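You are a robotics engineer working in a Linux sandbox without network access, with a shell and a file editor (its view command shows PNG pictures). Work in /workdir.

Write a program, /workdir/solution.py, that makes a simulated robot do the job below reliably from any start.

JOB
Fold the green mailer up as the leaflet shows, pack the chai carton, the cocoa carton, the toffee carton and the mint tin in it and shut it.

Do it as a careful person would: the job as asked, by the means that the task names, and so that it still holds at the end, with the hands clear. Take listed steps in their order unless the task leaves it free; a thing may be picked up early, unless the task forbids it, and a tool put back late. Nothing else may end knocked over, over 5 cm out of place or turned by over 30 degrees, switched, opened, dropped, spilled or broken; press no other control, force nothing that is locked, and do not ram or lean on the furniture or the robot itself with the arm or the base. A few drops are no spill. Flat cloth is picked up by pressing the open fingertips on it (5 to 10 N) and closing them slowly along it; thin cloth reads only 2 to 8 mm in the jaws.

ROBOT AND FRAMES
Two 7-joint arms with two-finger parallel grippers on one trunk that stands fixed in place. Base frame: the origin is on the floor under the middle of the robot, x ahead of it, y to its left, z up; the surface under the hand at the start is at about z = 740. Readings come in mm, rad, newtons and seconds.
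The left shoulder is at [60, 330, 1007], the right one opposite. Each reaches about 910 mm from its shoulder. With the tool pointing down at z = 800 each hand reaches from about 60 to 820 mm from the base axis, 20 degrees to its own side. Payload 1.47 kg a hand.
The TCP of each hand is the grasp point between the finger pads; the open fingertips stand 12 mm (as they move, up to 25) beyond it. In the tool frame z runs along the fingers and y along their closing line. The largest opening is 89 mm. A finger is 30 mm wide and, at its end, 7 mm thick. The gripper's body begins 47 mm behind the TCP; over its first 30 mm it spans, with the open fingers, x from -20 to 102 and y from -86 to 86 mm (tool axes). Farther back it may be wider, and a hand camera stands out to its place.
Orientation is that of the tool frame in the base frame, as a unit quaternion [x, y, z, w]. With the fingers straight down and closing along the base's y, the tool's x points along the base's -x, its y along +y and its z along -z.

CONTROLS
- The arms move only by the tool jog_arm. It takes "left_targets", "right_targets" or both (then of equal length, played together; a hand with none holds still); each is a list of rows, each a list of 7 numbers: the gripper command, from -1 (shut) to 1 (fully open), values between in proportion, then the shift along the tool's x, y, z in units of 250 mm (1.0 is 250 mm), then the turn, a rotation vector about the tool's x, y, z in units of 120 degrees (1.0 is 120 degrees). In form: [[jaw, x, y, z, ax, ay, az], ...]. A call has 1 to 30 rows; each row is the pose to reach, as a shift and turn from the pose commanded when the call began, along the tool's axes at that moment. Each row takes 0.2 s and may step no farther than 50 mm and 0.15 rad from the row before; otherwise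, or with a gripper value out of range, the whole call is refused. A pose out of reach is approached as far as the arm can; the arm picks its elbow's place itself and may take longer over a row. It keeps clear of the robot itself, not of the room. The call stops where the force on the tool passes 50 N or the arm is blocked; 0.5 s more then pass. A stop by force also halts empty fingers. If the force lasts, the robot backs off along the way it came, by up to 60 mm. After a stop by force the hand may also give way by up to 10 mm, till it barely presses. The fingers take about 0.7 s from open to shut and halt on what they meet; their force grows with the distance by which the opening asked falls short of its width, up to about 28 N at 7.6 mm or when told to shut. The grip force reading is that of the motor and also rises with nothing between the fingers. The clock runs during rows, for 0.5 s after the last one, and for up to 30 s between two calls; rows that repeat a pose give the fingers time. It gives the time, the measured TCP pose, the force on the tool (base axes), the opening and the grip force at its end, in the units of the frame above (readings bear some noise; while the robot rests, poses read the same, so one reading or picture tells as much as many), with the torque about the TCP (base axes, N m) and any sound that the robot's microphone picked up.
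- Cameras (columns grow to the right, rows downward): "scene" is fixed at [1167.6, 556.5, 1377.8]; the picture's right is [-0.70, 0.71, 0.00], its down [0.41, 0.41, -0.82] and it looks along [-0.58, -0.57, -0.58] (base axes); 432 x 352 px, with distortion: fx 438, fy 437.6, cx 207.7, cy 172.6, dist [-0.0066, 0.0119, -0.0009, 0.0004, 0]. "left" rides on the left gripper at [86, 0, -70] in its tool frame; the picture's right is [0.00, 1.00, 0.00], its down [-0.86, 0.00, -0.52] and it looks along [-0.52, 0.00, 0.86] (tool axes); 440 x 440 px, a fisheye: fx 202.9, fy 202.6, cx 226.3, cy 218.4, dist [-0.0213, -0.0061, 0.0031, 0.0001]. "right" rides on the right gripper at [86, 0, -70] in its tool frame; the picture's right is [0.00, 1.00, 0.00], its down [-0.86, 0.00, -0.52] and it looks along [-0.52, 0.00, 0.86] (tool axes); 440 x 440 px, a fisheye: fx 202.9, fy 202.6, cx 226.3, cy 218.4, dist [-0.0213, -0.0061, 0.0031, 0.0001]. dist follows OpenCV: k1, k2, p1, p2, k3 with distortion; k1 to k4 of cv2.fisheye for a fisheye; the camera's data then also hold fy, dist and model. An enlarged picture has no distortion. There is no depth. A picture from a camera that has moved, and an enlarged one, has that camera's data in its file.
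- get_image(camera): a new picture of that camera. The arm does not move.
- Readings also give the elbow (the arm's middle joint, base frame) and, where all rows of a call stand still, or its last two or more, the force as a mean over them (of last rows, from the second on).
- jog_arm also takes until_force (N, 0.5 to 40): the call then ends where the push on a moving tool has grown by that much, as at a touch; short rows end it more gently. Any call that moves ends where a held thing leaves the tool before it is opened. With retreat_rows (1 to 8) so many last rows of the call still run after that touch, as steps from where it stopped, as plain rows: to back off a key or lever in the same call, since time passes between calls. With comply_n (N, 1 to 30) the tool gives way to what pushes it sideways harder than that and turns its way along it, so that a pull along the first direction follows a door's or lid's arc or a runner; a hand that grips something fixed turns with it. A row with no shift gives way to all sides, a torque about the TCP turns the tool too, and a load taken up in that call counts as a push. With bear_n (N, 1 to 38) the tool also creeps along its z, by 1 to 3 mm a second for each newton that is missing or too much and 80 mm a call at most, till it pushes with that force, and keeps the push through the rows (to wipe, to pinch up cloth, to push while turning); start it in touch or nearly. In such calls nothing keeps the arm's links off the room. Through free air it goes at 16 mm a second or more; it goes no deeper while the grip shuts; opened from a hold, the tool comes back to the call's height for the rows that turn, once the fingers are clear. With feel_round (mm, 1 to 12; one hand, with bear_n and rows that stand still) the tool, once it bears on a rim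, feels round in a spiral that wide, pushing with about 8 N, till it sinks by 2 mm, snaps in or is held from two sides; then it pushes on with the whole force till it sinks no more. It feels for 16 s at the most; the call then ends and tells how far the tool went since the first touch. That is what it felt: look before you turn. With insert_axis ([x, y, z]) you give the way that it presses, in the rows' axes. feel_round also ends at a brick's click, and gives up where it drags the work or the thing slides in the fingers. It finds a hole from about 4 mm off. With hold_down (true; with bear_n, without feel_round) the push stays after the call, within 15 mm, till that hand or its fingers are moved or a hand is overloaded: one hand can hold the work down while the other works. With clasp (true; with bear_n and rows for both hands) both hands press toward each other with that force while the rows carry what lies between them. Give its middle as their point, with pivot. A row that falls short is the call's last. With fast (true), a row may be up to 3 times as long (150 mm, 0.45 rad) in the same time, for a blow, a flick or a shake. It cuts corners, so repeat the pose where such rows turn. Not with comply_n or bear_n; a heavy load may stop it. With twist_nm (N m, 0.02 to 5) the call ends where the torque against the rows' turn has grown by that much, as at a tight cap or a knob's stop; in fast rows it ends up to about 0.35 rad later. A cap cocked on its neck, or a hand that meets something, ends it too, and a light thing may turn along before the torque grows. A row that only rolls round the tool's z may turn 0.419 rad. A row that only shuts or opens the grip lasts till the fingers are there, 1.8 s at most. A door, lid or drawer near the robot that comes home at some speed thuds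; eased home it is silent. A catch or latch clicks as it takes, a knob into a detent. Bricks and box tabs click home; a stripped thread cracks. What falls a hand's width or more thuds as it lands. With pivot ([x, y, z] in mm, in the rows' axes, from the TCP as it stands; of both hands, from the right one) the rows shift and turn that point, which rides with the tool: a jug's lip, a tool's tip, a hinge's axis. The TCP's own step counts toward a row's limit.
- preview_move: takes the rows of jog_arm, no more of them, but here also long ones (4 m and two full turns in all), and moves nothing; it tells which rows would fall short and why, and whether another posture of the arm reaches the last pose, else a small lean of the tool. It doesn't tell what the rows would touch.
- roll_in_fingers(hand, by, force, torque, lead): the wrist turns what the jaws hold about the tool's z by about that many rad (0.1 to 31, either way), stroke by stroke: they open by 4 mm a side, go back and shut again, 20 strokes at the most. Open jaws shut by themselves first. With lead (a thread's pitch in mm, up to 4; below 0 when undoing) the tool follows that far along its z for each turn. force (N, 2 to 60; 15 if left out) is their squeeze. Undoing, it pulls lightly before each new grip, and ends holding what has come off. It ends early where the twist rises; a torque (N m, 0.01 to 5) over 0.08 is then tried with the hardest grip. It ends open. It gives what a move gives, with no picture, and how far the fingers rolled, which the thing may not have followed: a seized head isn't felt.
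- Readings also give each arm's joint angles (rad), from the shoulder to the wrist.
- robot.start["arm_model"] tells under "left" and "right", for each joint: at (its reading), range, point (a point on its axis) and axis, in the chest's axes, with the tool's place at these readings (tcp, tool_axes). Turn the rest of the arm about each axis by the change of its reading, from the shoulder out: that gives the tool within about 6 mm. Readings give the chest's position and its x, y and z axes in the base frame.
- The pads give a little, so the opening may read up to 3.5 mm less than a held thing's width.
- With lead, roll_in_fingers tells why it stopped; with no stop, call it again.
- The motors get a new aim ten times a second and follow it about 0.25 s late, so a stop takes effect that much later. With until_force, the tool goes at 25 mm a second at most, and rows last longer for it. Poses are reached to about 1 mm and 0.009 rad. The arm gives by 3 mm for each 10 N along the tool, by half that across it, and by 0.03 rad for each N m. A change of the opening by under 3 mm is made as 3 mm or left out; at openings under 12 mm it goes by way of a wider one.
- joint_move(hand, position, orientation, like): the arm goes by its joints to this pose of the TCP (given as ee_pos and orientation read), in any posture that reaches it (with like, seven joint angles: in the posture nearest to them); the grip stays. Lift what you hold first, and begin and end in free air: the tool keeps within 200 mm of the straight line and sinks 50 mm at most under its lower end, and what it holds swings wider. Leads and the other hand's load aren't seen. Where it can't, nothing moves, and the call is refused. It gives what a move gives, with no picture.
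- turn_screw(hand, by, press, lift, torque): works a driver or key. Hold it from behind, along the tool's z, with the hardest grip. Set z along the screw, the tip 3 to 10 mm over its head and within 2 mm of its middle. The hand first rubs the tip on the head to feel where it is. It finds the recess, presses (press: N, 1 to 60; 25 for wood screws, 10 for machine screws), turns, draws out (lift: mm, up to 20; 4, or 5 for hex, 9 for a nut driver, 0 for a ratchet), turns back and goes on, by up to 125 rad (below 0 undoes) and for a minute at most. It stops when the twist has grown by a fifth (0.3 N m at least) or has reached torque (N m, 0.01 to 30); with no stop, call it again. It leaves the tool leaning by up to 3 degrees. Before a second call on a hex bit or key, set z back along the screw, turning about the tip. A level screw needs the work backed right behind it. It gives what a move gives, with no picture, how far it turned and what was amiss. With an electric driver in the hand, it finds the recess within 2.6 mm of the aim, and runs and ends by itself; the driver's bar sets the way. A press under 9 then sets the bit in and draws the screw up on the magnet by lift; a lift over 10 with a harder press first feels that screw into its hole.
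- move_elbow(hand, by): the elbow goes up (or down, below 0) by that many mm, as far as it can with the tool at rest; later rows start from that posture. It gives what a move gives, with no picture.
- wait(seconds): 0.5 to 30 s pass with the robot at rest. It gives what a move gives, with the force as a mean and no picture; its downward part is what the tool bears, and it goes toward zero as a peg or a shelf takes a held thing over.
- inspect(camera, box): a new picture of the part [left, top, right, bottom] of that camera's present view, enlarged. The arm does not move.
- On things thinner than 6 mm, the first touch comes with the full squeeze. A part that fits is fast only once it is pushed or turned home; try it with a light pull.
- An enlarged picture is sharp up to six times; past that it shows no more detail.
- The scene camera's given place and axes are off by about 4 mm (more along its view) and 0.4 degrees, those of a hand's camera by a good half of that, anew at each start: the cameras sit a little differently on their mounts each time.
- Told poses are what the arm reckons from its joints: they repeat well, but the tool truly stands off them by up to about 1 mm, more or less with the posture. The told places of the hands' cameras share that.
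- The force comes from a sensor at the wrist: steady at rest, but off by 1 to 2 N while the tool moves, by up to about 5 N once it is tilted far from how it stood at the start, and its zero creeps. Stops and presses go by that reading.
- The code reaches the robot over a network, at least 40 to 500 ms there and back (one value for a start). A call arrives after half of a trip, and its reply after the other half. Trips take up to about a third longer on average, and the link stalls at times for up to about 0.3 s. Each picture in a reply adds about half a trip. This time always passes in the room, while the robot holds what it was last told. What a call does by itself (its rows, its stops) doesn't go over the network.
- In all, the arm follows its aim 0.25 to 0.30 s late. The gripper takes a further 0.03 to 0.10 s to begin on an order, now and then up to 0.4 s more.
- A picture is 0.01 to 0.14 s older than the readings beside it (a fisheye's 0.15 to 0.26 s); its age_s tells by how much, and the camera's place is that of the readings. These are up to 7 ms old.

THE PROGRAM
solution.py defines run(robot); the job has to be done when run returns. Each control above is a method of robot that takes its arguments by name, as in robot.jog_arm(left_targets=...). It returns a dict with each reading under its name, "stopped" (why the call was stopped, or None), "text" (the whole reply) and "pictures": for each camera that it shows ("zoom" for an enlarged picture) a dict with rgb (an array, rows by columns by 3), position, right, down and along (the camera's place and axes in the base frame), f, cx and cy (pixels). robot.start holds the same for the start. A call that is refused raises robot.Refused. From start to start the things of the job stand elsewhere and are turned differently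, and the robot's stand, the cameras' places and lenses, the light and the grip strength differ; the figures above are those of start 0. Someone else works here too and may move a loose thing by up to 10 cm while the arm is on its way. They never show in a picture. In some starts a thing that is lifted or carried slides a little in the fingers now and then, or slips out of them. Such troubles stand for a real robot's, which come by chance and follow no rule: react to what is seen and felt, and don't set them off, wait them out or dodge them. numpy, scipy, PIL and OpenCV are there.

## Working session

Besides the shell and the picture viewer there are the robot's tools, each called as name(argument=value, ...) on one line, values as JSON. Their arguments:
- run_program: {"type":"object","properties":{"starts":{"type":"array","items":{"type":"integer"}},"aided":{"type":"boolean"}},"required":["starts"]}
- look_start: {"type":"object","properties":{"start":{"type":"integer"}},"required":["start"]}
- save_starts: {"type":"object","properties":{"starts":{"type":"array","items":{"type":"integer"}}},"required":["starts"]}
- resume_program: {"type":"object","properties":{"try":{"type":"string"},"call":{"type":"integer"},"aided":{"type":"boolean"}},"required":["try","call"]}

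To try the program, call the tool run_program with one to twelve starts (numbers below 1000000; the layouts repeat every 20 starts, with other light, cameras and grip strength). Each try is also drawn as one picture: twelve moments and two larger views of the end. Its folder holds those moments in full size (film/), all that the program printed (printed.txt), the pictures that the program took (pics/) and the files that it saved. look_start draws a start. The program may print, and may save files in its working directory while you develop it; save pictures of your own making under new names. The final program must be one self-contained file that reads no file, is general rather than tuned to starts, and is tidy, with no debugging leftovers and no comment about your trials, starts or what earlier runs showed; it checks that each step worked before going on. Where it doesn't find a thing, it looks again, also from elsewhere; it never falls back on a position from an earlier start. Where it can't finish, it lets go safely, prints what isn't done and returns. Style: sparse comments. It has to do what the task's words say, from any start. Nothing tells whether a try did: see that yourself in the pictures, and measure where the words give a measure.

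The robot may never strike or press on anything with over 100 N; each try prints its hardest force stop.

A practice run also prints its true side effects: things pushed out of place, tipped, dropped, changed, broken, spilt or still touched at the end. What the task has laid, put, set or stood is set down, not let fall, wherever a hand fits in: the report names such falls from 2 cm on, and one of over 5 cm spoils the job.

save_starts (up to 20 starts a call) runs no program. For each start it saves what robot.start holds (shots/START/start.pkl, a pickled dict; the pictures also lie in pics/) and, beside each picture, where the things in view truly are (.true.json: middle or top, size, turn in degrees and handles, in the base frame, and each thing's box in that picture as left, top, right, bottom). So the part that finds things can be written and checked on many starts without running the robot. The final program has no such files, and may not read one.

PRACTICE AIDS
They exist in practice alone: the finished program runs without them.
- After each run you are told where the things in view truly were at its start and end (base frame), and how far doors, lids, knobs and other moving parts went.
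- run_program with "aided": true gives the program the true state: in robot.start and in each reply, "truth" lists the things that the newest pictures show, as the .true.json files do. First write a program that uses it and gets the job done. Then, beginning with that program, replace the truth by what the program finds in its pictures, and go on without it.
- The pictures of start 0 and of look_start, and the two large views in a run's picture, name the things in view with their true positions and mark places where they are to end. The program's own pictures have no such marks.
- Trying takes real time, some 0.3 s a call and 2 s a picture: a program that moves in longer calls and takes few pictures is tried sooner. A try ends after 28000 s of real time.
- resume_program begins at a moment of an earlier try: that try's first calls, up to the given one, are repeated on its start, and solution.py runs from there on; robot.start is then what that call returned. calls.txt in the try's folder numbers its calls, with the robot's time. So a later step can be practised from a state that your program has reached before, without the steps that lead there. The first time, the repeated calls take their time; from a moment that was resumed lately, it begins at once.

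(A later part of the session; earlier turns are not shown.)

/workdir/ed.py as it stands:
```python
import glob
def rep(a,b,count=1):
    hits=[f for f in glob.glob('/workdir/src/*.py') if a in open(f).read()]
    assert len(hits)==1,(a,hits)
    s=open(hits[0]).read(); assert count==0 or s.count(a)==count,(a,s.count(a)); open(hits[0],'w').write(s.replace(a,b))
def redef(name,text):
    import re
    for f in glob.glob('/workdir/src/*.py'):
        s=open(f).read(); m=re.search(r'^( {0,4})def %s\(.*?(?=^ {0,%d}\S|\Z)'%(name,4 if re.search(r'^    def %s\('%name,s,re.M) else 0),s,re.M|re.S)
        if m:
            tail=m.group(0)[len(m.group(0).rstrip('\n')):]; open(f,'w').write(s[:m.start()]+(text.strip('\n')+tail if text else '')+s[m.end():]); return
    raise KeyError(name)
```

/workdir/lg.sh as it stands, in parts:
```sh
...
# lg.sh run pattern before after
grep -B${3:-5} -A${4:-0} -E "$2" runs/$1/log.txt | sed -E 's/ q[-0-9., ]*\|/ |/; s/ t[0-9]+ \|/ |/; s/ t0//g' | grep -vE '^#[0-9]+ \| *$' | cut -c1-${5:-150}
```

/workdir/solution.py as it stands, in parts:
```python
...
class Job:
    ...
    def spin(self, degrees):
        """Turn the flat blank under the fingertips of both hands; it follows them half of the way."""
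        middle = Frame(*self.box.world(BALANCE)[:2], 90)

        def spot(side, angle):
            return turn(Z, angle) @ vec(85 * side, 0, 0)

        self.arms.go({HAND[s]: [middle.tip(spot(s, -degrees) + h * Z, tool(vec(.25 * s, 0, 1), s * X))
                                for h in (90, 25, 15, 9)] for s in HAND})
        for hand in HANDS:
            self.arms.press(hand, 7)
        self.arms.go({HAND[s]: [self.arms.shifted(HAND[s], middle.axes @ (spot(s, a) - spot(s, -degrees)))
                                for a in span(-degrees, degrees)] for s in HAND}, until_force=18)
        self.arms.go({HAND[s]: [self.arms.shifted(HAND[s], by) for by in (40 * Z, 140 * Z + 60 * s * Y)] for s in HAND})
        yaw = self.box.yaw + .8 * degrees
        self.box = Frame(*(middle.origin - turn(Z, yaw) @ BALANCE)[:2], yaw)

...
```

```bash
cd /workdir && for d in runs/047_*; do echo $d; grep -E "SEE|stopped|ended|@spin\+1[0-2]|let_go|FAILED" $d/log.txt | grep -E "SEE|stopped|ended|\| M|let_go|FAILED" | sed -E 's/ q[-0-9., ]*\|/ |/' | cut -c1-170; done
```

```text
runs/047_start3007
  SEE #31 box 489,-62,29 s0.87 err -0.1,0.1,-0.1 gap 41.0 1.8s
#39 t53 |L 59,110,7 o0 F-1,1,4 |R -57,-16,6 o0 F-0,-2,6 T-12,14,2 | M 16,4,1 46 t0  stopped in row 5 (right hand): the force on the tool changed by as much as was asked; 
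  SEE #44 box 501,-51,46 s0.88 err -0.1,-0.2,0.3 gap 23.1 1.7s
#51 t71 |L 23,129,7 o0 F0,0,1 |R -22,-34,7 o0 F1,-0,2 | M 40,20,1 97 t0  stopped in row 12 (right hand): the force on the tool changed by as much as was asked; the comman
  SEE #56 box 514,-10,97 s0.90 err 0.2,-0.5,0.2 gap 21.2 1.6s
#64 t91 |L 69,98,6 o0 F4,-2,8 |R -71,-6,6 o0 F-3,1,7 | M 45,7,1 153 t0    @spin+11
  SEE #69 box 501,33,153 s0.92 err -0.3,-0.6,0.5 gap 25.8 1.4s
  SEE #82 box 480,50,153 s0.88 err -0.8,0.2,-0.0 gap 26.5 1.7s
  SEE #93 box 476,56,153 s0.88 err -1.0,-0.2,-0.1 gap 7.0 1.8s
runs/047_start3009
#27 t42 |L 67,101,7 o0 F-2,1,4 |R -67,-4,7 o0 F-0,-1,2 | M 11,2,1 37 t0  stopped in row 4 (right hand): the force on the tool changed by as much as was asked; the command
  SEE #32 box 517,-46,37 s0.85 err -0.4,-0.5,-0.1 gap 31.7 2.0s
#40 t61 |L 76,86,7 o0 F-1,0,1 |R -73,7,7 o0 F-0,-1,1 | M 13,3,1 50 t0  stopped in row 4 (right hand): the force on the tool changed by as much as was asked; the commanded
  SEE #45 box 525,-36,50 s0.85 err -0.2,-0.5,0.1 gap 28.4 2.0s
#54 t82 |L 76,88,7 o0 F-1,-0,1 |R -74,5,7 o0 F-0,-1,3 | M 19,1,1 71 t0  stopped in row 6 (right hand): the force on the tool changed by as much as was asked; the commande
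  SEE #59 box 537,-18,71 s0.82 err 1.2,1.6,0.1 gap 18.2 2.6s
#67 t103 |L 84,62,7 o0 F-1,0,1 |R -83,32,6 o0 F-1,-1,2 | M 19,1,1 94 t0  stopped in row 6 (right hand): the force on the tool changed by as much as was asked; the command
  SEE #72 box 542,-1,93 s0.85 err 0.4,-0.9,-0.5 gap 18.9 2.0s
#82 t128 |L 66,102,7 o0 F2,-2,8 T-6,-25,-1 |R -64,-9,6 o0 F-3,2,8 | M 42,9,1 146 t0    @spin+11
  SEE #87 box 531,40,146 s0.90 err -0.4,-0.6,0.1 gap 21.5 1.6s
  SEE #100 box 477,53,145 s0.89 err 0.7,0.2,0.3 gap 55.4 1.6s
  SEE #111 box 470,58,145 s0.85 err 0.8,-0.4,0.2 gap 8.2 1.8s
runs/047_start3010
  SEE #30 box 532,68,52 s0.67 err 0.6,-1.0,-0.2 gap 99.9 1.4s
#40 t53 |L 55,113,7 o0 F-0,-0,1 |R -53,-20,7 o0 F-1,-1,2 | M 33,8,1 89 t0  stopped in row 9 (right hand): the force on the tool changed by as much as was asked; the comma
  SEE #45 box 547,99,89 s0.84 err 0.6,-0.2,0.1 gap 5.7 2.3s
#54 t72 |L 62,106,6 o0 F4,-2,10 T-3,-19,-2 |R -60,-13,6 o0 F-3,2,8 | M 46,17,1 147 t0    @spin+11
  SEE #59 box 530,145,148 s0.87 err 0.6,-0.4,-0.2 gap 29.8 1.7s
  SEE #72 box 473,156,146 s0.69 err -0.3,-0.5,0.1 gap 57.9 1.8s
runs/047_start3012
  SEE #29 box 520,73,67 s0.88 err 0.0,1.2,0.2 gap 89.4 1.5s
#38 t57 |L 35,125,6 o0 F3,-1,4 |R -34,-33,8 o0 F-3,-0,8 | M 43,18,1 123 t0    @spin+11
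  SEE #43 box 519,121,124 s0.90 err -0.4,0.9,-0.4 gap 27.6 1.8s
#52 t78 |L 85,44,6 o0 F1,-3,7 |R -87,50,8 o0 F-0,4,10 | M 22,-8,1 155 t0    @spin+11
  SEE #57 box 511,144,155 s0.90 err -0.6,0.2,0.3 gap 13.4 1.5s
  SEE #69 box 483,154,155 s0.86 err -0.8,0.8,0.0 gap 29.8 1.8s
runs/047_start3015
  SEE #30 box 501,-37,43 s0.90 err 0.2,0.7,0.2 gap 76.1 1.5s
#39 t50 |L 75,90,7 o0 F-0,1,4 |R -72,5,7 o0 F-0,-0,1 | M 19,-2,1 61 t0  stopped in row 5 (right hand): the force on the tool changed by as much as was asked; the commande
  SEE #44 box 516,-26,61 s0.88 err -0.4,-0.4,-0.4 gap 23.9 1.4s
#52 t64 |L 85,46,7 o0 F-0,0,1 |R -83,49,6 o0 F0,0,1 | M 11,-1,2 71 t0  stopped in row 3 (right hand): the force on the tool changed by as much as was asked; the commanded
  SEE #57 box 522,-17,71 s0.89 err -0.4,-0.4,0.1 gap 32.4 1.4s
#67 t84 |L 40,122,6 o0 F4,-1,8 |R -38,-31,6 o0 F-3,0,8 T-6,23,0 | M 42,16,1 126 t0    @spin+11
  SEE #72 box 519,28,126 s0.92 err 0.4,0.1,-0.1 gap 24.7 2.0s
#80 t102 |L 84,37,7 o0 F0,-4,7 |R -86,57,6 o0 F-0,3,8 T16,14,-1 | M 18,-7,1 154 t0    @spin+11
  SEE #85 box 513,48,154 s0.93 err 0.3,0.8,-0.4 gap 11.4 1.4s
  SEE #98 box 483,52,154 s0.90 err 0.1,0.4,-0.4 gap 30.6 1.6s
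runs/047_start3016
  SEE #30 box 556,91,99 s0.82 err -0.1,-0.2,0.3 gap 85.2 1.6s
  SEE #41 box 522,124,99 s0.82 err -0.7,0.1,-0.2 gap 47.3 1.5s
#51 t61 |L 69,96,6 o0 F3,-2,7 |R -71,-3,6 o0 F-2,3,10 T8,23,-2 | M 41,8,1 150 t0    @spin+11
  SEE #56 box 507,163,150 s0.87 err 0.1,0.4,-0.1 gap 19.9 1.9s
  SEE #67 box 483,194,148 s0.83 err 0.3,-0.2,-0.6 gap 38.7 1.6s
  SEE #78 box 472,206,148 s0.81 err -0.6,0.2,0.3 gap 16.5 1.6s
```

```bash
cd /workdir && python3 - <<'EOF'
from ed import *
rep('"""Turn the flat blank under the fingertips of both hands; it follows them half of the way."""','"""Turn the flat blank under the fingertips of both hands, unless one snags; it follows them part of the way."""')
EOF
cat src/*.py > solution.py && python3 -m py_compile solution.py && rm -rf dev/src_048 && cp -r src dev/src_048 && cp solution.py dev/solution_048.py && wc -l solution.py && grep -nE "open\(|pickle|truth|print\(" solution.py
```

```text
1301 solution.py
1297:            print(f"Not done: {', '.join(name for name, _ in STEPS[i:])} ({why}).")
1301:    print('The mailer is folded, packed and shut.')
```

run_program(starts=[4000,4001,4002,4003,4004,4005,4006,4007,4008,4009])

```text
start 4000: the program ran to its end; ended at 740 s after 439 calls; force stops 0; side effects: none; picture: runs/048_start4000/film.png
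truly, at the start (base frame, mm): green mailer middle [598.0, 99.0, 741.0], turned -169.0 degrees; chai carton middle [819.0, 47.0, 751.0], turned -152.0 degrees; green mailer inside top [599.0, 95.0, 743.0], turned -169.0 degrees; cocoa carton middle [753.0, -141.0, 750.0], turned -87.0 degrees; toffee carton middle [818.0, -46.0, 750.0], turned 98.0 degrees; mint tin middle [873.0, -157.0, 749.0], turned -69.0 degrees; green mailer right front ear middle [478.0, 157.0, 741.0], turned to -0.0 degrees (shut 90.0, open 0.0); green mailer front wall middle [583.0, 178.0, 741.0], turned to 0.0 degrees (shut 90.0, open 0.0); green mailer right outer wall middle [483.0, 77.0, 741.0], turned to -0.0 degrees (shut 90.0, open 0.0); green mailer right lid wing middle [532.0, -76.0, 741.0], turned to 0.0 degrees (shut 90.0, open 0.0); green mailer right wall top middle [451.0, 71.0, 741.0], turned to -0.0 degrees (shut 90.0, open 0.0); leaflet middle [571.0, -339.0, 873.0], turned -180.0 degrees; green mailer right inner wall middle [420.0, 65.0, 741.0], turned to -0.0 degrees (shut 90.0, open 0.0); green mailer right back ear middle [507.0, 1.0, 741.0], turned to 0.0 degrees (shut 90.0, open 0.0); green mailer left front ear middle [689.0, 197.0, 741.0], turned to -0.0 degrees (shut 90.0, open 0.0); green mailer tuck flap middle [642.0, -131.0, 741.0], turned to -0.0 degrees (shut 90.0, open 0.0)
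truly, at the end (base frame, mm): leaflet middle [571.0, -339.0, 873.0], turned -180.0 degrees; green mailer right wall top middle [472.0, 198.0, 800.0], turned to 89.5 degrees (shut 90.0, open 0.0); green mailer right outer wall middle [472.0, 201.0, 771.0], turned to 89.5 degrees (shut 90.0, open 0.0); green mailer right lid wing middle [471.0, 188.0, 777.0], turned to 94.7 degrees (shut 90.0, open 0.0); green mailer lid middle [471.0, 112.0, 798.0], turned to 90.9 degrees (shut 90.0, open 0.0); green mailer front wall middle [524.0, 112.0, 770.0], turned to 89.2 degrees (shut 90.0, open 0.0); green mailer left wall top middle [472.0, 27.0, 800.0], turned to 87.3 degrees (shut 90.0, open 0.0); green mailer left inner wall middle [472.0, 31.0, 772.0], turned to 92.0 degrees (shut 90.0, open 0.0); green mailer left outer wall middle [472.0, 24.0, 771.0], turned to 89.5 degrees (shut 90.0, open 0.0)
truly, parts that move: green mailer right front ear turns from 90 (shut) to 0 (open) degrees: -0 at the start, -27.8 to 160.2 on the way, 89.4 at the end; green mailer front wall turns from 90 (shut) to 0 (open) degrees: 0 at the start, 0 to 148.5 on the way, 89.2 at the end; green mailer right outer wall turns from 90 (shut) to 0 (open) degrees: -0 at the start, -4.2 to 90.5 on the way, 89.5 at the end; green mailer right lid wing turns from 90 (shut) to 0 (open) degrees: 0 at the start, 0 to 165.3 on the way, 94.7 at the end; green mailer right wall top turns from 90 (shut) to 0 (open) degrees: -0 at the start, -1.3 to 99.3 on the way, 89.5 at the end; green mailer right inner wall turns from 90 (shut) to 0 (open) degrees: -0 at the start, -0.9 to 109.7 on the way, 89.8 at the end; green mailer right back ear turns from 90 (shut) to 0 (open) degrees: 0 at the start, -0.7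 to 155.8 on the way, 89.6 at the end; green mailer left front ear turns from 90 (shut) to 0 (open) degrees: -0 at the start, -27.8 to 157.8 on the way, 89.4 at the end
The mailer is folded, packed and shut.

start 4001: the program ran to its end; ended at 757 s after 420 calls; force stops 0; side effects: none; picture: runs/048_start4001/film.png
truly, at the start (base frame, mm): green mailer middle [497.0, 28.0, 741.0], turned 155.0 degrees; chai carton middle [798.0, 111.0, 751.0], turned -144.0 degrees; green mailer inside top [495.0, 24.0, 743.0], turned 155.0 degrees; cocoa carton middle [688.0, 152.0, 750.0], turned 146.0 degrees; toffee carton middle [766.0, -128.0, 750.0], turned 83.0 degrees; mint tin middle [798.0, 31.0, 749.0], turned 78.0 degrees; green mailer lid middle [428.0, -116.0, 741.0], turned to -0.0 degrees (shut 90.0, open 0.0); green mailer right front ear middle [434.0, 146.0, 741.0], turned to -0.0 degrees (shut 90.0, open 0.0); green mailer tuck flap middle [396.0, -184.0, 741.0], turned to -0.0 degrees (shut 90.0, open 0.0); green mailer left lid wing middle [517.0, -158.0, 741.0], turned to 0.0 degrees (shut 90.0, open 0.0); green mailer back wall middle [462.0, -45.0, 741.0], turned to -0.0 degrees (shut 90.0, open 0.0); leaflet middle [554.0, -332.0, 873.0], turned -175.0 degrees; green mailer right lid wing middle [340.0, -74.0, 741.0], turned to 0.0 degrees (shut 90.0, open 0.0); green mailer left back ear middle [560.0, -90.0, 741.0], turned to 0.0 degrees (shut 90.0, open 0.0); green mailer front wall middle [531.0, 100.0, 741.0], turned to 0.0 degrees (shut 90.0, open 0.0); green mailer right back ear middle [366.0, 3.0, 741.0], turned to 0.0 degrees (shut 90.0, open 0.0)
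truly, at the end (base frame, mm): green mailer right wall top middle [471.0, 201.0, 800.0], turned to 89.2 degrees (shut 90.0, open 0.0); leaflet middle [554.0, -332.0, 873.0], turned -175.0 degrees; green mailer right outer wall middle [471.0, 204.0, 771.0], turned to 89.5 degrees (shut 90.0, open 0.0); green mailer lid middle [470.0, 116.0, 798.0], turned to 90.9 degrees (shut 90.0, open 0.0); green mailer front wall middle [523.0, 116.0, 770.0], turned to 89.3 degrees (shut 90.0, open 0.0); green mailer back wall middle [420.0, 116.0, 771.0], turned to 91.1 degrees (shut 90.0, open 0.0); green mailer left wall top middle [470.0, 31.0, 800.0], turned to 88.4 degrees (shut 90.0, open 0.0); green mailer left inner wall middle [470.0, 35.0, 772.0], turned to 90.9 degrees (shut 90.0, open 0.0); green mailer left outer wall middle [470.0, 27.0, 771.0], turned to 89.5 degrees (shut 90.0, open 0.0)
truly, parts that move: green mailer lid turns from 90 (shut) to 0 (open) degrees: -0 at the start, -0.7 to 91 on the way, 90.9 at the end; green mailer right front ear turns from 90 (shut) to 0 (open) degrees: -0 at the start, -28.2 to 160.7 on the way, 89.4 at the end; green mailer tuck flap turns from 90 (shut) to 0 (open) degrees: -0 at the start, -0.5 to 122.4 on the way, 88.7 at the end; green mailer left lid wing turns from 90 (shut) to 0 (open) degrees: 0 at the start, 0 to 165 on the way, 95.6 at the end; green mailer back wall turns from 90 (shut) to 0 (open) degrees: -0 at the start, -0.1 to 136.4 on the way, 91.1 at the end; green mailer right lid wing turns from 90 (shut) to 0 (open) degrees: 0 at the start, 0 to 164.2 on the way, 94.8 at the end; green mailer left back ear turns from 90 (shut) to 0 (open) degrees: 0 at the start, -1.3 to 158.2 on the way, 89.5 at the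 end; green mailer front wall turns from 90 (shut) to 0 (open) degrees: 0 at the start, 0 to 148.6 on the way, 89.3 at the end
The mailer is folded, packed and shut.

start 4002: the program ran to its end; ended at 782 s after 432 calls; force stops 0; side effects: none; picture: runs/048_start4002/film.png
truly, at the start (base frame, mm): green mailer middle [559.0, -13.0, 741.0], turned 175.0 degrees; chai carton middle [789.0, 96.0, 751.0], turned 172.0 degrees; green mailer inside top [558.0, -17.0, 743.0], turned 175.0 degrees; cocoa carton middle [823.0, -92.0, 750.0], turned 50.0 degrees; toffee carton middle [806.0, -215.0, 750.0], turned -107.0 degrees; mint tin middle [719.0, -179.0, 749.0], turned 124.0 degrees; leaflet middle [565.0, -434.0, 873.0], turned 178.0 degrees; green mailer right lid wing middle [447.0, -164.0, 741.0], turned to 0.0 degrees (shut 90.0, open 0.0); green mailer tuck flap middle [538.0, -247.0, 741.0], turned to -0.0 degrees (shut 90.0, open 0.0); green mailer right front ear middle [459.0, 75.0, 741.0], turned to -0.0 degrees (shut 90.0, open 0.0); green mailer lid middle [545.0, -172.0, 741.0], turned to -0.0 degrees (shut 90.0, open 0.0); green mailer front wall middle [566.0, 67.0, 741.0], turned to 0.0 degrees (shut 90.0, open 0.0); green mailer right wall top middle [409.0, 0.0, 741.0], turned to -0.0 degrees (shut 90.0, open 0.0); green mailer right outer wall middle [442.0, -3.0, 741.0], turned to -0.0 degrees (shut 90.0, open 0.0); green mailer right inner wall middle [378.0, 3.0, 741.0], turned to -0.0 degrees (shut 90.0, open 0.0); green mailer right back ear middle [445.0, -83.0, 741.0], turned to 0.0 degrees (shut 90.0, open 0.0)
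truly, at the end (base frame, mm): green mailer right wall top middle [487.0, 100.0, 800.0], turned to 89.4 degrees (shut 90.0, open 0.0); leaflet middle [565.0, -434.0, 873.0], turned 178.0 degrees; green mailer right outer wall middle [487.0, 104.0, 771.0], turned to 89.5 degrees (shut 90.0, open 0.0); green mailer right inner wall middle [487.0, 97.0, 771.0], turned to 89.9 degrees (shut 90.0, open 0.0); green mailer lid middle [488.0, 15.0, 798.0], turned to 91.0 degrees (shut 90.0, open 0.0); green mailer front wall middle [540.0, 16.0, 770.0], turned to 89.4 degrees (shut 90.0, open 0.0); green mailer back wall middle [437.0, 15.0, 771.0], turned to 91.0 degrees (shut 90.0, open 0.0); green mailer left wall top middle [489.0, -70.0, 800.0], turned to 89.1 degrees (shut 90.0, open 0.0); green mailer left inner wall middle [489.0, -66.0, 771.0], turned to 90.2 degrees (shut 90.0, open 0.0); green mailer left outer wall middle [489.0, -73.0, 771.0], turned to 89.5 degrees (shut 90.0, open 0.0)
truly, parts that move: green mailer right lid wing turns from 90 (shut) to 0 (open) degrees: 0 at the start, 0 to 163.6 on the way, 93.8 at the end; green mailer tuck flap turns from 90 (shut) to 0 (open) degrees: -0 at the start, -0 to 124.2 on the way, 88.5 at the end; green mailer right front ear turns from 90 (shut) to 0 (open) degrees: -0 at the start, -27.8 to 159.8 on the way, 89.4 at the end; green mailer lid turns from 90 (shut) to 0 (open) degrees: -0 at the start, -1.6 to 91.1 on the way, 91 at the end; green mailer front wall turns from 90 (shut) to 0 (open) degrees: 0 at the start, -0.1 to 148.3 on the way, 89.4 at the end; green mailer right wall top turns from 90 (shut) to 0 (open) degrees: -0 at the start, -1.2 to 99 on the way, 89.4 at the end; green mailer right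 outer wall turns from 90 (shut) to 0 (open) degrees: -0 at the start, -4.1 to 90.5 on the way, 89.5 at the end; green mailer right inner wall turns from 90 (shut) to 0 (open) degrees: -0 at the start, -0.9 to 101.3 on the way, 89.9 at the end
The mailer is folded, packed and shut.

start 4003: the program ran to its end; ended at 707 s after 410 calls; force stops 0; side effects: none; picture: runs/048_start4003/film.png
truly, at the start (base frame, mm): green mailer middle [502.0, 108.0, 741.0], turned 176.0 degrees; chai carton middle [775.0, 148.0, 751.0], turned 76.0 degrees; green mailer inside top [502.0, 104.0, 743.0], turned 176.0 degrees; cocoa carton middle [749.0, -79.0, 750.0], turned -170.0 degrees; toffee carton middle [772.0, -7.0, 750.0], turned 163.0 degrees; mint tin middle [654.0, -178.0, 749.0], turned 172.0 degrees; leaflet middle [501.0, -344.0, 873.0], turned -180.0 degrees; green mailer front wall middle [508.0, 188.0, 741.0], turned to 0.0 degrees (shut 90.0, open 0.0); green mailer tuck flap middle [485.0, -126.0, 741.0], turned to -0.0 degrees (shut 90.0, open 0.0); green mailer right front ear middle [400.0, 194.0, 741.0], turned to -0.0 degrees (shut 90.0, open 0.0); green mailer lid middle [490.0, -51.0, 741.0], turned to -0.0 degrees (shut 90.0, open 0.0); green mailer right lid wing middle [392.0, -45.0, 741.0], turned to 0.0 degrees (shut 90.0, open 0.0); green mailer left front ear middle [615.0, 179.0, 741.0], turned to -0.0 degrees (shut 90.0, open 0.0); green mailer left lid wing middle [588.0, -59.0, 741.0], turned to 0.0 degrees (shut 90.0, open 0.0); green mailer right outer wall middle [385.0, 116.0, 741.0], turned to -0.0 degrees (shut 90.0, open 0.0); green mailer back wall middle [496.0, 27.0, 741.0], turned to -0.0 degrees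 (shut 90.0, open 0.0)
truly, at the end (base frame, mm): green mailer right wall top middle [472.0, 198.0, 799.0], turned to 92.5 degrees (shut 90.0, open 0.0); leaflet middle [501.0, -344.0, 873.0], turned -180.0 degrees; green mailer right outer wall middle [472.0, 202.0, 771.0], turned to 89.5 degrees (shut 90.0, open 0.0); green mailer right lid wing middle [471.0, 189.0, 777.0], turned to 94.1 degrees (shut 90.0, open 0.0); green mailer lid middle [473.0, 113.0, 798.0], turned to 91.0 degrees (shut 90.0, open 0.0); green mailer front wall middle [525.0, 114.0, 770.0], turned to 89.3 degrees (shut 90.0, open 0.0); green mailer back wall middle [422.0, 113.0, 771.0], turned to 91.1 degrees (shut 90.0, open 0.0); green mailer left wall top middle [474.0, 28.0, 800.0], turned to 89.0 degrees (shut 90.0, open 0.0); green mailer left inner wall middle [474.0, 32.0, 771.0], turned to 90.3 degrees (shut 90.0, open 0.0); green mailer left outer wall middle [474.0, 25.0, 771.0], turned to 89.5 degrees (shut 90.0, open 0.0)
truly, parts that move: green mailer front wall turns from 90 (shut) to 0 (open) degrees: 0 at the start, 0 to 148.5 on the way, 89.3 at the end; green mailer tuck flap turns from 90 (shut) to 0 (open) degrees: -0 at the start, -0.1 to 123 on the way, 88.6 at the end; green mailer right front ear turns from 90 (shut) to 0 (open) degrees: -0 at the start, -27.8 to 160.1 on the way, 89.4 at the end; green mailer lid turns from 90 (shut) to 0 (open) degrees: -0 at the start, -1.1 to 91.1 on the way, 91 at the end; green mailer right lid wing turns from 90 (shut) to 0 (open) degrees: 0 at the start, 0 to 164 on the way, 94.1 at the end; green mailer left front ear turns from 90 (shut) to 0 (open) degrees: -0 at the start, -27.8 to 156.1 on the way, 89.4 at the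 end; green mailer left lid wing turns from 90 (shut) to 0 (open) degrees: 0 at the start, 0 to 164.7 on the way, 94.7 at the end; green mailer right outer wall turns from 90 (shut) to 0 (open) degrees: -0 at the start, -4.2 to 90.5 on the way, 89.5 at the end
The mailer is folded, packed and shut.

start 4004: the program ran to its end; ended at 747 s after 487 calls; force stops 0; side effects: none; picture: runs/048_start4004/film.png
truly, at the start (base frame, mm): green mailer middle [506.0, 83.0, 741.0], turned 177.0 degrees; chai carton middle [814.0, 161.0, 751.0], turned 113.0 degrees; green mailer inside top [505.0, 79.0, 743.0], turned 177.0 degrees; cocoa carton middle [710.0, -47.0, 750.0], turned 23.0 degrees; toffee carton middle [791.0, -142.0, 750.0], turned 22.0 degrees; mint tin middle [798.0, 66.0, 749.0], turned 85.0 degrees; leaflet middle [541.0, -317.0, 873.0], turned -179.0 degrees; green mailer tuck flap middle [494.0, -152.0, 741.0], turned to -0.0 degrees (shut 90.0, open 0.0); green mailer lid middle [498.0, -77.0, 741.0], turned to -0.0 degrees (shut 90.0, open 0.0); green mailer left lid wing middle [596.0, -82.0, 741.0], turned to 0.0 degrees (shut 90.0, open 0.0); green mailer right front ear middle [402.0, 167.0, 741.0], turned to -0.0 degrees (shut 90.0, open 0.0); green mailer right lid wing middle [400.0, -72.0, 741.0], turned to 0.0 degrees (shut 90.0, open 0.0); green mailer front wall middle [509.0, 163.0, 741.0], turned to 0.0 degrees (shut 90.0, open 0.0); green mailer right outer wall middle [388.0, 88.0, 741.0], turned to -0.0 degrees (shut 90.0, open 0.0); green mailer right wall top middle [356.0, 90.0, 741.0], turned to -0.0 degrees (shut 90.0, open 0.0); green mailer back wall middle [502.0, 2.0, 741.0], turned to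 -0.0 degrees (shut 90.0, open 0.0)
truly, at the end (base frame, mm): green mailer right wall top middle [472.0, 198.0, 800.0], turned to 90.4 degrees (shut 90.0, open 0.0); leaflet middle [541.0, -317.0, 873.0], turned -179.0 degrees; green mailer right outer wall middle [472.0, 201.0, 771.0], turned to 89.5 degrees (shut 90.0, open 0.0); green mailer lid middle [471.0, 113.0, 797.0], turned to 91.2 degrees (shut 90.0, open 0.0); green mailer front wall middle [523.0, 112.0, 770.0], turned to 89.3 degrees (shut 90.0, open 0.0); green mailer left wall top middle [471.0, 27.0, 799.0], turned to 91.7 degrees (shut 90.0, open 0.0); green mailer left inner wall middle [471.0, 31.0, 771.0], turned to 87.6 degrees (shut 90.0, open 0.0); green mailer left outer wall middle [471.0, 24.0, 771.0], turned to 89.5 degrees (shut 90.0, open 0.0)
truly, parts that move: green mailer tuck flap turns from 90 (shut) to 0 (open) degrees: -0 at the start, -0 to 123.4 on the way, 88.3 at the end; green mailer lid turns from 90 (shut) to 0 (open) degrees: -0 at the start, -0.9 to 91.3 on the way, 91.2 at the end; green mailer left lid wing turns from 90 (shut) to 0 (open) degrees: 0 at the start, 0 to 164 on the way, 93.8 at the end; green mailer right front ear turns from 90 (shut) to 0 (open) degrees: -0 at the start, -28.6 to 159.4 on the way, 89.4 at the end; green mailer right lid wing turns from 90 (shut) to 0 (open) degrees: 0 at the start, 0 to 163.3 on the way, 93.3 at the end; green mailer front wall turns from 90 (shut) to 0 (open) degrees: 0 at the start, 0 to 148.7 on the way, 89.3 at the end; green mailer right outer wall turns from 90 (shut) to 0 (open) degrees: -0 at the start, -3.9 to 90.5 on the way, 89.5 at the end; green mailer right wall top turns from 90 (shut) to 0 (open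) degrees: -0 at the start, -1.1 to 99.2 on the way, 90.4 at the end
The mailer is folded, packed and shut.

start 4005: the program ran to its end; ended at 882 s after 456 calls; force stops 0; side effects: none; picture: runs/048_start4005/film.png
truly, at the start (base frame, mm): green mailer middle [476.0, 83.0, 741.0], turned 175.0 degrees; chai carton middle [761.0, -144.0, 751.0], turned -167.0 degrees; green mailer inside top [475.0, 79.0, 743.0], turned 175.0 degrees; cocoa carton middle [780.0, 99.0, 750.0], turned -168.0 degrees; toffee carton middle [676.0, -38.0, 750.0], turned 179.0 degrees; mint tin middle [890.0, -154.0, 749.0], turned -101.0 degrees; green mailer right front ear middle [376.0, 171.0, 741.0], turned to -0.0 degrees (shut 90.0, open 0.0); green mailer front wall middle [483.0, 163.0, 741.0], turned to 0.0 degrees (shut 90.0, open 0.0); green mailer right outer wall middle [359.0, 94.0, 741.0], turned to -0.0 degrees (shut 90.0, open 0.0); green mailer right wall top middle [326.0, 97.0, 741.0], turned to -0.0 degrees (shut 90.0, open 0.0); green mailer right inner wall middle [295.0, 99.0, 741.0], turned to -0.0 degrees (shut 90.0, open 0.0); green mailer left front ear middle [590.0, 152.0, 741.0], turned to -0.0 degrees (shut 90.0, open 0.0); green mailer right back ear middle [361.0, 14.0, 741.0], turned to 0.0 degrees (shut 90.0, open 0.0); green mailer back wall middle [468.0, 2.0, 741.0], turned to -0.0 degrees (shut 90.0, open 0.0); green mailer left outer wall middle [593.0, 72.0, 741.0], turned to -0.0 degrees (shut 90.0, open 0.0); green mailer right lid wing middle [363.0, -67.0, 741.0], turned to 0.0 degrees (shut 90.0, open 0.0)
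truly, at the end (base frame, mm): green mailer right wall top middle [469.0, 199.0, 800.0], turned to 89.1 degrees (shut 90.0, open 0.0); leaflet middle [510.0, -322.0, 873.0], turned -180.0 degrees; green mailer right outer wall middle [469.0, 202.0, 771.0], turned to 89.5 degrees (shut 90.0, open 0.0); green mailer right lid wing middle [468.0, 189.0, 776.0], turned to 95.0 degrees (shut 90.0, open 0.0); green mailer lid middle [469.0, 114.0, 797.0], turned to 91.4 degrees (shut 90.0, open 0.0); green mailer front wall middle [521.0, 114.0, 770.0], turned to 89.3 degrees (shut 90.0, open 0.0); green mailer left wall top middle [469.0, 29.0, 800.0], turned to 88.6 degrees (shut 90.0, open 0.0); green mailer left inner wall middle [469.0, 32.0, 772.0], turned to 90.7 degrees (shut 90.0, open 0.0); green mailer left outer wall middle [469.0, 25.0, 771.0], turned to 89.5 degrees (shut 90.0, open 0.0)
truly, parts that move: green mailer right front ear turns from 90 (shut) to 0 (open) degrees: -0 at the start, -27.8 to 160.7 on the way, 89.4 at the end; green mailer front wall turns from 90 (shut) to 0 (open) degrees: 0 at the start, 0 to 148.5 on the way, 89.3 at the end; green mailer right outer wall turns from 90 (shut) to 0 (open) degrees: -0 at the start, -4.2 to 90.5 on the way, 89.5 at the end; green mailer right wall top turns from 90 (shut) to 0 (open) degrees: -0 at the start, -1.3 to 99.1 on the way, 89.1 at the end; green mailer right inner wall turns from 90 (shut) to 0 (open) degrees: -0 at the start, -1 to 109.9 on the way, 90.2 at the end; green mailer left front ear turns from 90 (shut) to 0 (open) degrees: -0 at the start, -27.8 to 156.6 on the way, 89.4 at the end; green mailer right back ear turns from 90 (shut) to 0 (open) degrees: 0 at the start, -0.9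 to 154.9 on the way, 89.4 at the end; green mailer back wall turns from 90 (shut) to 0 (open) degrees: -0 at the start, -0 to 136.4 on the way, 91.1 at the end
The mailer is folded, packed and shut.

start 4006: the program ran to its end; ended at 979 s after 481 calls; force stops 0; side effects: none; picture: runs/048_start4006/film.png
truly, at the start (base frame, mm): green mailer middle [487.0, 80.0, 741.0], turned 138.0 degrees; chai carton middle [740.0, 167.0, 751.0], turned 54.0 degrees; green mailer inside top [484.0, 77.0, 743.0], turned 138.0 degrees; cocoa carton middle [757.0, -4.0, 750.0], turned 4.0 degrees; toffee carton middle [649.0, -152.0, 750.0], turned -141.0 degrees; mint tin middle [730.0, -114.0, 749.0], turned 166.0 degrees; leaflet middle [546.0, -329.0, 873.0], turned -174.0 degrees; green mailer right outer wall middle [400.0, 159.0, 741.0], turned to -0.0 degrees (shut 90.0, open 0.0); green mailer right front ear middle [461.0, 211.0, 741.0], turned to -0.0 degrees (shut 90.0, open 0.0); green mailer right wall top middle [376.0, 181.0, 741.0], turned to -0.0 degrees (shut 90.0, open 0.0); green mailer left lid wing middle [452.0, -104.0, 741.0], turned to 0.0 degrees (shut 90.0, open 0.0); green mailer right inner wall middle [353.0, 202.0, 741.0], turned to -0.0 degrees (shut 90.0, open 0.0); green mailer tuck flap middle [329.0, -93.0, 741.0], turned to -0.0 degrees (shut 90.0, open 0.0); green mailer right back ear middle [354.0, 94.0, 741.0], turned to 0.0 degrees (shut 90.0, open 0.0); green mailer front wall middle [541.0, 140.0, 741.0], turned to 0.0 degrees (shut 90.0, open 0.0); green mailer lid middle [380.0, -38.0, 741.0], turned to -0.0 degrees (shut 90.0, open 0.0)
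truly, at the end (base frame, mm): green mailer right wall top middle [471.0, 199.0, 800.0], turned to 89.2 degrees (shut 90.0, open 0.0); leaflet middle [546.0, -329.0, 873.0], turned -174.0 degrees; green mailer right outer wall middle [471.0, 203.0, 771.0], turned to 89.5 degrees (shut 90.0, open 0.0); green mailer right lid wing middle [470.0, 189.0, 776.0], turned to 95.0 degrees (shut 90.0, open 0.0); green mailer lid middle [471.0, 114.0, 797.0], turned to 91.2 degrees (shut 90.0, open 0.0); green mailer front wall middle [523.0, 114.0, 770.0], turned to 89.3 degrees (shut 90.0, open 0.0); green mailer back wall middle [420.0, 114.0, 771.0], turned to 91.1 degrees (shut 90.0, open 0.0); green mailer left wall top middle [471.0, 29.0, 800.0], turned to 89.7 degrees (shut 90.0, open 0.0); green mailer left inner wall middle [471.0, 33.0, 771.0], turned to 89.6 degrees (shut 90.0, open 0.0); green mailer left outer wall middle [471.0, 25.0, 771.0], turned to 89.5 degrees (shut 90.0, open 0.0)
truly, parts that move: green mailer right outer wall turns from 90 (shut) to 0 (open) degrees: -0 at the start, -4.1 to 90.6 on the way, 89.5 at the end; green mailer right front ear turns from 90 (shut) to 0 (open) degrees: -0 at the start, -28.6 to 159 on the way, 89.4 at the end; green mailer right wall top turns from 90 (shut) to 0 (open) degrees: -0 at the start, -1.3 to 98.5 on the way, 89.2 at the end; green mailer left lid wing turns from 90 (shut) to 0 (open) degrees: 0 at the start, 0 to 163.2 on the way, 95.2 at the end; green mailer right inner wall turns from 90 (shut) to 0 (open) degrees: -0 at the start, -0.9 to 110.3 on the way, 90.1 at the end; green mailer tuck flap turns from 90 (shut) to 0 (open) degrees: -0 at the start, -0 to 123.3 on the way, 88.3 at the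 end; green mailer right back ear turns from 90 (shut) to 0 (open) degrees: 0 at the start, -0.9 to 155.9 on the way, 89.4 at the end; green mailer front wall turns from 90 (shut) to 0 (open) degrees: 0 at the start, 0 to 148.7 on the way, 89.3 at the end
The mailer is folded, packed and shut.

start 4007: the program ran to its end; ended at 843 s after 497 calls; force stops 0; side effects: none; picture: runs/048_start4007/film.png
truly, at the start (base frame, mm): green mailer middle [521.0, -86.0, 741.0], turned 30.0 degrees; chai carton middle [881.0, -280.0, 751.0], turned -121.0 degrees; green mailer inside top [519.0, -82.0, 743.0], turned 30.0 degrees; cocoa carton middle [799.0, -17.0, 750.0], turned 133.0 degrees; toffee carton middle [817.0, -117.0, 750.0], turned 93.0 degrees; mint tin middle [719.0, -222.0, 749.0], turned -20.0 degrees; leaflet middle [499.0, -416.0, 873.0], turned 179.0 degrees; green mailer right lid wing middle [527.0, 102.0, 741.0], turned to 0.0 degrees (shut 90.0, open 0.0); green mailer lid middle [442.0, 52.0, 741.0], turned to -0.0 degrees (shut 90.0, open 0.0); green mailer tuck flap middle [405.0, 118.0, 741.0], turned to -0.0 degrees (shut 90.0, open 0.0); green mailer back wall middle [481.0, -16.0, 741.0], turned to -0.0 degrees (shut 90.0, open 0.0); green mailer right back ear middle [575.0, 36.0, 741.0], turned to 0.0 degrees (shut 90.0, open 0.0); green mailer left front ear middle [468.0, -208.0, 741.0], turned to -0.0 degrees (shut 90.0, open 0.0); green mailer left lid wing middle [357.0, 4.0, 741.0], turned to 0.0 degrees (shut 90.0, open 0.0); green mailer right outer wall middle [623.0, -27.0, 741.0], turned to -0.0 degrees (shut 90.0, open 0.0); green mailer left back ear middle [389.0, -71.0, 741.0], turned to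 0.0 degrees (shut 90.0, open 0.0)
truly, at the end (base frame, mm): green mailer right wall top middle [487.0, 99.0, 800.0], turned to 89.9 degrees (shut 90.0, open 0.0); green mailer right outer wall middle [487.0, 102.0, 771.0], turned to 89.5 degrees (shut 90.0, open 0.0); green mailer right lid wing middle [486.0, 89.0, 776.0], turned to 94.6 degrees (shut 90.0, open 0.0); leaflet middle [499.0, -416.0, 873.0], turned 179.0 degrees; green mailer lid middle [486.0, 14.0, 797.0], turned to 91.4 degrees (shut 90.0, open 0.0); green mailer front wall middle [538.0, 13.0, 770.0], turned to 89.3 degrees (shut 90.0, open 0.0); green mailer left wall top middle [485.0, -71.0, 800.0], turned to 89.0 degrees (shut 90.0, open 0.0); green mailer left inner wall middle [485.0, -68.0, 771.0], turned to 90.3 degrees (shut 90.0, open 0.0); green mailer left outer wall middle [485.0, -75.0, 771.0], turned to 89.5 degrees (shut 90.0, open 0.0)
truly, parts that move: green mailer right lid wing turns from 90 (shut) to 0 (open) degrees: 0 at the start, 0 to 165.1 on the way, 94.6 at the end; green mailer lid turns from 90 (shut) to 0 (open) degrees: -0 at the start, -0.6 to 91.5 on the way, 91.4 at the end; green mailer tuck flap turns from 90 (shut) to 0 (open) degrees: -0 at the start, -0 to 123.2 on the way, 88.2 at the end; green mailer back wall turns from 90 (shut) to 0 (open) degrees: -0 at the start, -0.3 to 136.4 on the way, 91.1 at the end; green mailer right back ear turns from 90 (shut) to 0 (open) degrees: 0 at the start, -0.8 to 158.4 on the way, 90 at the end; green mailer left front ear turns from 90 (shut) to 0 (open) degrees: -0 at the start, -27.8 to 156.2 on the way, 89.4 at the end; green mailer left lid wing turns from 90 (shut) to 0 (open) degrees: 0 at the start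, 0 to 163.5 on the way, 94.4 at the end; green mailer right outer wall turns from 90 (shut) to 0 (open) degrees: -0 at the start, -4 to 90.5 on the way, 89.5 at the end
The mailer is folded, packed and shut.

start 4008: the program ran to its end; ended at 728 s after 455 calls; force stops 0; side effects: none; picture: runs/048_start4008/film.png
truly, at the start (base frame, mm): green mailer middle [488.0, -58.0, 741.0], turned -179.0 degrees; chai carton middle [711.0, -154.0, 751.0], turned 68.0 degrees; green mailer inside top [488.0, -62.0, 743.0], turned -179.0 degrees; cocoa carton middle [888.0, -259.0, 750.0], turned 91.0 degrees; toffee carton middle [725.0, -268.0, 750.0], turned 114.0 degrees; mint tin middle [810.0, -225.0, 749.0], turned -132.0 degrees; green mailer front wall middle [486.0, 22.0, 741.0], turned to 0.0 degrees (shut 90.0, open 0.0); green mailer right front ear middle [378.0, 18.0, 741.0], turned to -0.0 degrees (shut 90.0, open 0.0); green mailer left front ear middle [593.0, 23.0, 741.0], turned to -0.0 degrees (shut 90.0, open 0.0); green mailer right outer wall middle [370.0, -61.0, 741.0], turned to -0.0 degrees (shut 90.0, open 0.0); green mailer right wall top middle [338.0, -62.0, 741.0], turned to -0.0 degrees (shut 90.0, open 0.0); green mailer left outer wall middle [605.0, -56.0, 741.0], turned to -0.0 degrees (shut 90.0, open 0.0); green mailer back wall middle [489.0, -139.0, 741.0], turned to -0.0 degrees (shut 90.0, open 0.0); green mailer right inner wall middle [306.0, -62.0, 741.0], turned to -0.0 degrees (shut 90.0, open 0.0); green mailer right back ear middle [382.0, -140.0, 741.0], turned to 0.0 degrees (shut 90.0, open 0.0); green mailer left wall top middle [637.0, -55.0, 741.0], turned to -0.0 degrees (shut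 90.0, open 0.0)
truly, at the end (base frame, mm): green mailer right wall top middle [486.0, 99.0, 799.0], turned to 91.9 degrees (shut 90.0, open 0.0); leaflet middle [573.0, -447.0, 873.0], turned -180.0 degrees; green mailer right outer wall middle [486.0, 102.0, 771.0], turned to 89.5 degrees (shut 90.0, open 0.0); green mailer right lid wing middle [485.0, 90.0, 777.0], turned to 93.2 degrees (shut 90.0, open 0.0); green mailer lid middle [485.0, 14.0, 798.0], turned to 90.9 degrees (shut 90.0, open 0.0); green mailer front wall middle [538.0, 14.0, 770.0], turned to 89.3 degrees (shut 90.0, open 0.0); green mailer back wall middle [435.0, 14.0, 771.0], turned to 91.1 degrees (shut 90.0, open 0.0); green mailer left wall top middle [486.0, -71.0, 800.0], turned to 89.1 degrees (shut 90.0, open 0.0); green mailer left inner wall middle [486.0, -68.0, 771.0], turned to 90.2 degrees (shut 90.0, open 0.0); green mailer left outer wall middle [486.0, -75.0, 771.0], turned to 89.5 degrees (shut 90.0, open 0.0)
truly, parts that move: green mailer front wall turns from 90 (shut) to 0 (open) degrees: 0 at the start, -0.1 to 148 on the way, 89.3 at the end; green mailer right front ear turns from 90 (shut) to 0 (open) degrees: -0 at the start, -27.8 to 160.8 on the way, 89.4 at the end; green mailer left front ear turns from 90 (shut) to 0 (open) degrees: -0 at the start, -27.8 to 156.9 on the way, 89.4 at the end; green mailer right outer wall turns from 90 (shut) to 0 (open) degrees: -0 at the start, -4.4 to 90.5 on the way, 89.5 at the end; green mailer right wall top turns from 90 (shut) to 0 (open) degrees: -0 at the start, -1.4 to 99.2 on the way, 91.9 at the end; green mailer left outer wall turns from 90 (shut) to 0 (open) degrees: -0 at the start, -0 to 90.5 on the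 way, 89.5 at the end; green mailer back wall turns from 90 (shut) to 0 (open) degrees: -0 at the start, -0.2 to 136.3 on the way, 91.1 at the end; green mailer right inner wall turns from 90 (shut) to 0 (open) degrees: -0 at the start, -1 to 104.2 on the way, 87.4 at the end
The mailer is folded, packed and shut.

start 4009: the program ran to its end; ended at 835 s after 474 calls; force stops 0; side effects: none; picture: runs/048_start4009/film.png
truly, at the start (base frame, mm): green mailer middle [508.0, -51.0, 741.0], turned 26.0 degrees; chai carton middle [821.0, 71.0, 751.0], turned 111.0 degrees; green mailer inside top [506.0, -47.0, 743.0], turned 26.0 degrees; cocoa carton middle [814.0, -291.0, 750.0], turned -136.0 degrees; toffee carton middle [774.0, -83.0, 750.0], turned -56.0 degrees; mint tin middle [766.0, -209.0, 749.0], turned -36.0 degrees; leaflet middle [509.0, -394.0, 873.0], turned -175.0 degrees; green mailer right lid wing middle [526.0, 136.0, 741.0], turned to 0.0 degrees (shut 90.0, open 0.0); green mailer right back ear middle [569.0, 67.0, 741.0], turned to 0.0 degrees (shut 90.0, open 0.0); green mailer tuck flap middle [404.0, 160.0, 741.0], turned to -0.0 degrees (shut 90.0, open 0.0); green mailer lid middle [437.0, 92.0, 741.0], turned to -0.0 degrees (shut 90.0, open 0.0); green mailer back wall middle [472.0, 22.0, 741.0], turned to -0.0 degrees (shut 90.0, open 0.0); green mailer right wall top middle [642.0, 15.0, 741.0], turned to -0.0 degrees (shut 90.0, open 0.0); green mailer right inner wall middle [670.0, 29.0, 741.0], turned to -0.0 degrees (shut 90.0, open 0.0); green mailer right outer wall middle [613.0, 1.0, 741.0], turned to -0.0 degrees (shut 90.0, open 0.0); green mailer left front ear middle [446.0, -169.0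, 741.0], turned to -0.0 degrees (shut 90.0, open 0.0)
truly, at the end (base frame, mm): green mailer right wall top middle [482.0, 100.0, 800.0], turned to 88.9 degrees (shut 90.0, open 0.0); leaflet middle [509.0, -394.0, 873.0], turned -175.0 degrees; green mailer right outer wall middle [483.0, 104.0, 771.0], turned to 89.5 degrees (shut 90.0, open 0.0); green mailer lid middle [480.0, 15.0, 798.0], turned to 90.5 degrees (shut 90.0, open 0.0); green mailer front wall middle [532.0, 14.0, 770.0], turned to 89.3 degrees (shut 90.0, open 0.0); green mailer back wall middle [429.0, 16.0, 771.0], turned to 91.0 degrees (shut 90.0, open 0.0); green mailer left wall top middle [478.0, -70.0, 800.0], turned to 90.3 degrees (shut 90.0, open 0.0); green mailer left inner wall middle [478.0, -66.0, 771.0], turned to 89.0 degrees (shut 90.0, open 0.0); green mailer left outer wall middle [478.0, -73.0, 771.0], turned to 89.5 degrees (shut 90.0, open 0.0)
truly, parts that move: green mailer right lid wing turns from 90 (shut) to 0 (open) degrees: 0 at the start, 0 to 167.6 on the way, 98.3 at the end; green mailer right back ear turns from 90 (shut) to 0 (open) degrees: 0 at the start, -0.7 to 157.2 on the way, 89.6 at the end; green mailer tuck flap turns from 90 (shut) to 0 (open) degrees: -0 at the start, -0.9 to 122.1 on the way, 89.1 at the end; green mailer lid turns from 90 (shut) to 0 (open) degrees: -0 at the start, -0.6 to 90.6 on the way, 90.5 at the end; green mailer back wall turns from 90 (shut) to 0 (open) degrees: -0 at the start, -0.3 to 136.2 on the way, 91 at the end; green mailer right wall top turns from 90 (shut) to 0 (open) degrees: -0 at the start, -1.5 to 99.4 on the way, 88.9 at the end; green mailer right inner wall turns from 90 (shut) to 0 (open)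 degrees: -0 at the start, -1.1 to 108.7 on the way, 90.4 at the end; green mailer right outer wall turns from 90 (shut) to 0 (open) degrees: -0 at the start, -4.7 to 90.5 on the way, 89.5 at the end
The mailer is folded, packed and shut.
```

```bash
cd /workdir; cmp solution.py dev/solution_048.py && cmp solution.py runs/048_start4000/solution.py && echo same; cat mont.py; ls runs/048_start4000 runs/048_start4000/film; ls runs/048_start4000/pics | grep -v json | tr '\n' ' ' | cut -c1-2500; echo; ls *.py *.sh dev/*.py | tr '\n' ' '
```

```text
same
#!/usr/bin/env python3
import sys,glob,os
from PIL import Image,ImageDraw
def mont(files,out,cols=3,scale=1.0):
    ims=[Image.open(f).convert('RGB') for f in files]
    ims=[i.resize((int(i.width*scale),int(i.height*scale)),Image.LANCZOS) for i in ims]
    w=max(i.width for i in ims);h=max(i.height for i in ims)
    W=Image.new('RGB',(w*cols,h*((len(ims)+cols-1)//cols)))
    for k,i in enumerate(ims):
        ImageDraw.Draw(i).text((2,2),os.path.basename(files[k])[:-4],fill=(255,255,0))
        W.paste(i,(w*(k%cols),h*(k//cols)))
    W.save(out)
if __name__=='__main__':
    mont(sys.argv[4:],sys.argv[1],int(sys.argv[2]),float(sys.argv[3]))
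runs/048_start4000:
calls.txt
film
film.png
pics
printed.txt
solution.py

runs/048_start4000/film:
00_0s.png
01_50s.png
02_89s.png
03_168s.png
04_290s.png
05_354s.png
06_433s.png
07_486s.png
08_551s.png
09_639s.png
10_688s.png
11_740s.png
000_left.png 000_right.png 000_scene.png 006_scene.png 007_left.png 008_right.png 012_scene.png 013_left.png 014_right.png 018_scene.png 019_left.png 020_right.png 032_scene.png 033_left.png 034_right.png 045_scene.png 046_left.png 047_right.png 058_scene.png 059_left.png 060_right.png 066_scene.png 067_left.png 068_right.png 088_scene.png 089_left.png 090_right.png 095_scene.png 096_left.png 097_right.png 109_scene.png 110_left.png 111_right.png 114_scene.png 115_left.png 116_right.png 129_scene.png 130_left.png 131_right.png 150_scene.png 151_left.png 152_right.png 164_scene.png 165_left.png 166_right.png 199_scene.png 200_left.png 201_right.png 206_scene.png 207_left.png 208_right.png 213_scene.png 214_left.png 215_right.png 224_scene.png 225_left.png 226_right.png 231_scene.png 232_left.png 233_right.png 239_scene.png 240_left.png 241_right.png 249_scene.png 250_left.png 251_right.png 256_scene.png 257_left.png 258_right.png 267_scene.png 268_left.png 269_right.png 274_scene.png 275_left.png 276_right.png 282_scene.png 283_left.png 284_right.png 292_scene.png 293_left.png 294_right.png 299_scene.png 300_left.png 301_right.png 310_scene.png 311_left.png 312_right.png 317_scene.png 318_left.png 319_right.png 325_scene.png 326_left.png 327_right.png 335_scene.png 336_left.png 337_right.png 342_scene.png 343_left.png 344_right.png 353_scene.png 354_left.png 355_right.png 359_scene.png 360_left.png 361_right.png 367_scene.png 368_left.png 369_right.png 377_scene.png 378_left.png 379_right.png 385_scene.png 386_left.png 387_right.png 399_scene.png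 400_left.png 401_right.png 408_scene.png 409_left.png 410_right.png 415_scene.png 416_left.png 417_right.png 429_scene.png 430_left.png 431_right.png 438_scene.png 439_left.png 440_right.png 470_scene.png 471_left.png 472_right.png 

dev/boxes.py dev/boxy.py dev/dbg.py dev/e1.py dev/e10.py dev/e11.py dev/e12.py dev/e13.py dev/e2.py dev/e3.py dev/e4.py dev/e5.py dev/e6.py dev/e7.py dev/e8.py dev/e9.py dev/emu.py dev/lib0.py dev/loc.py dev/m1.py dev/mc.py dev/old_d_fold.py dev/old_f_lid.py dev/old_fold_v1.py dev/old_push_walls.py dev/ortho.py dev/replay.py dev/rp2.py dev/sim.py dev/smoke.py dev/solution_042.py dev/solution_044.py dev/solution_048.py dev/v.py dev/vis.py ed.py emu.sh geo.py lg.sh mk.sh mont.py res.py scan.py solution.py summ.py 
```

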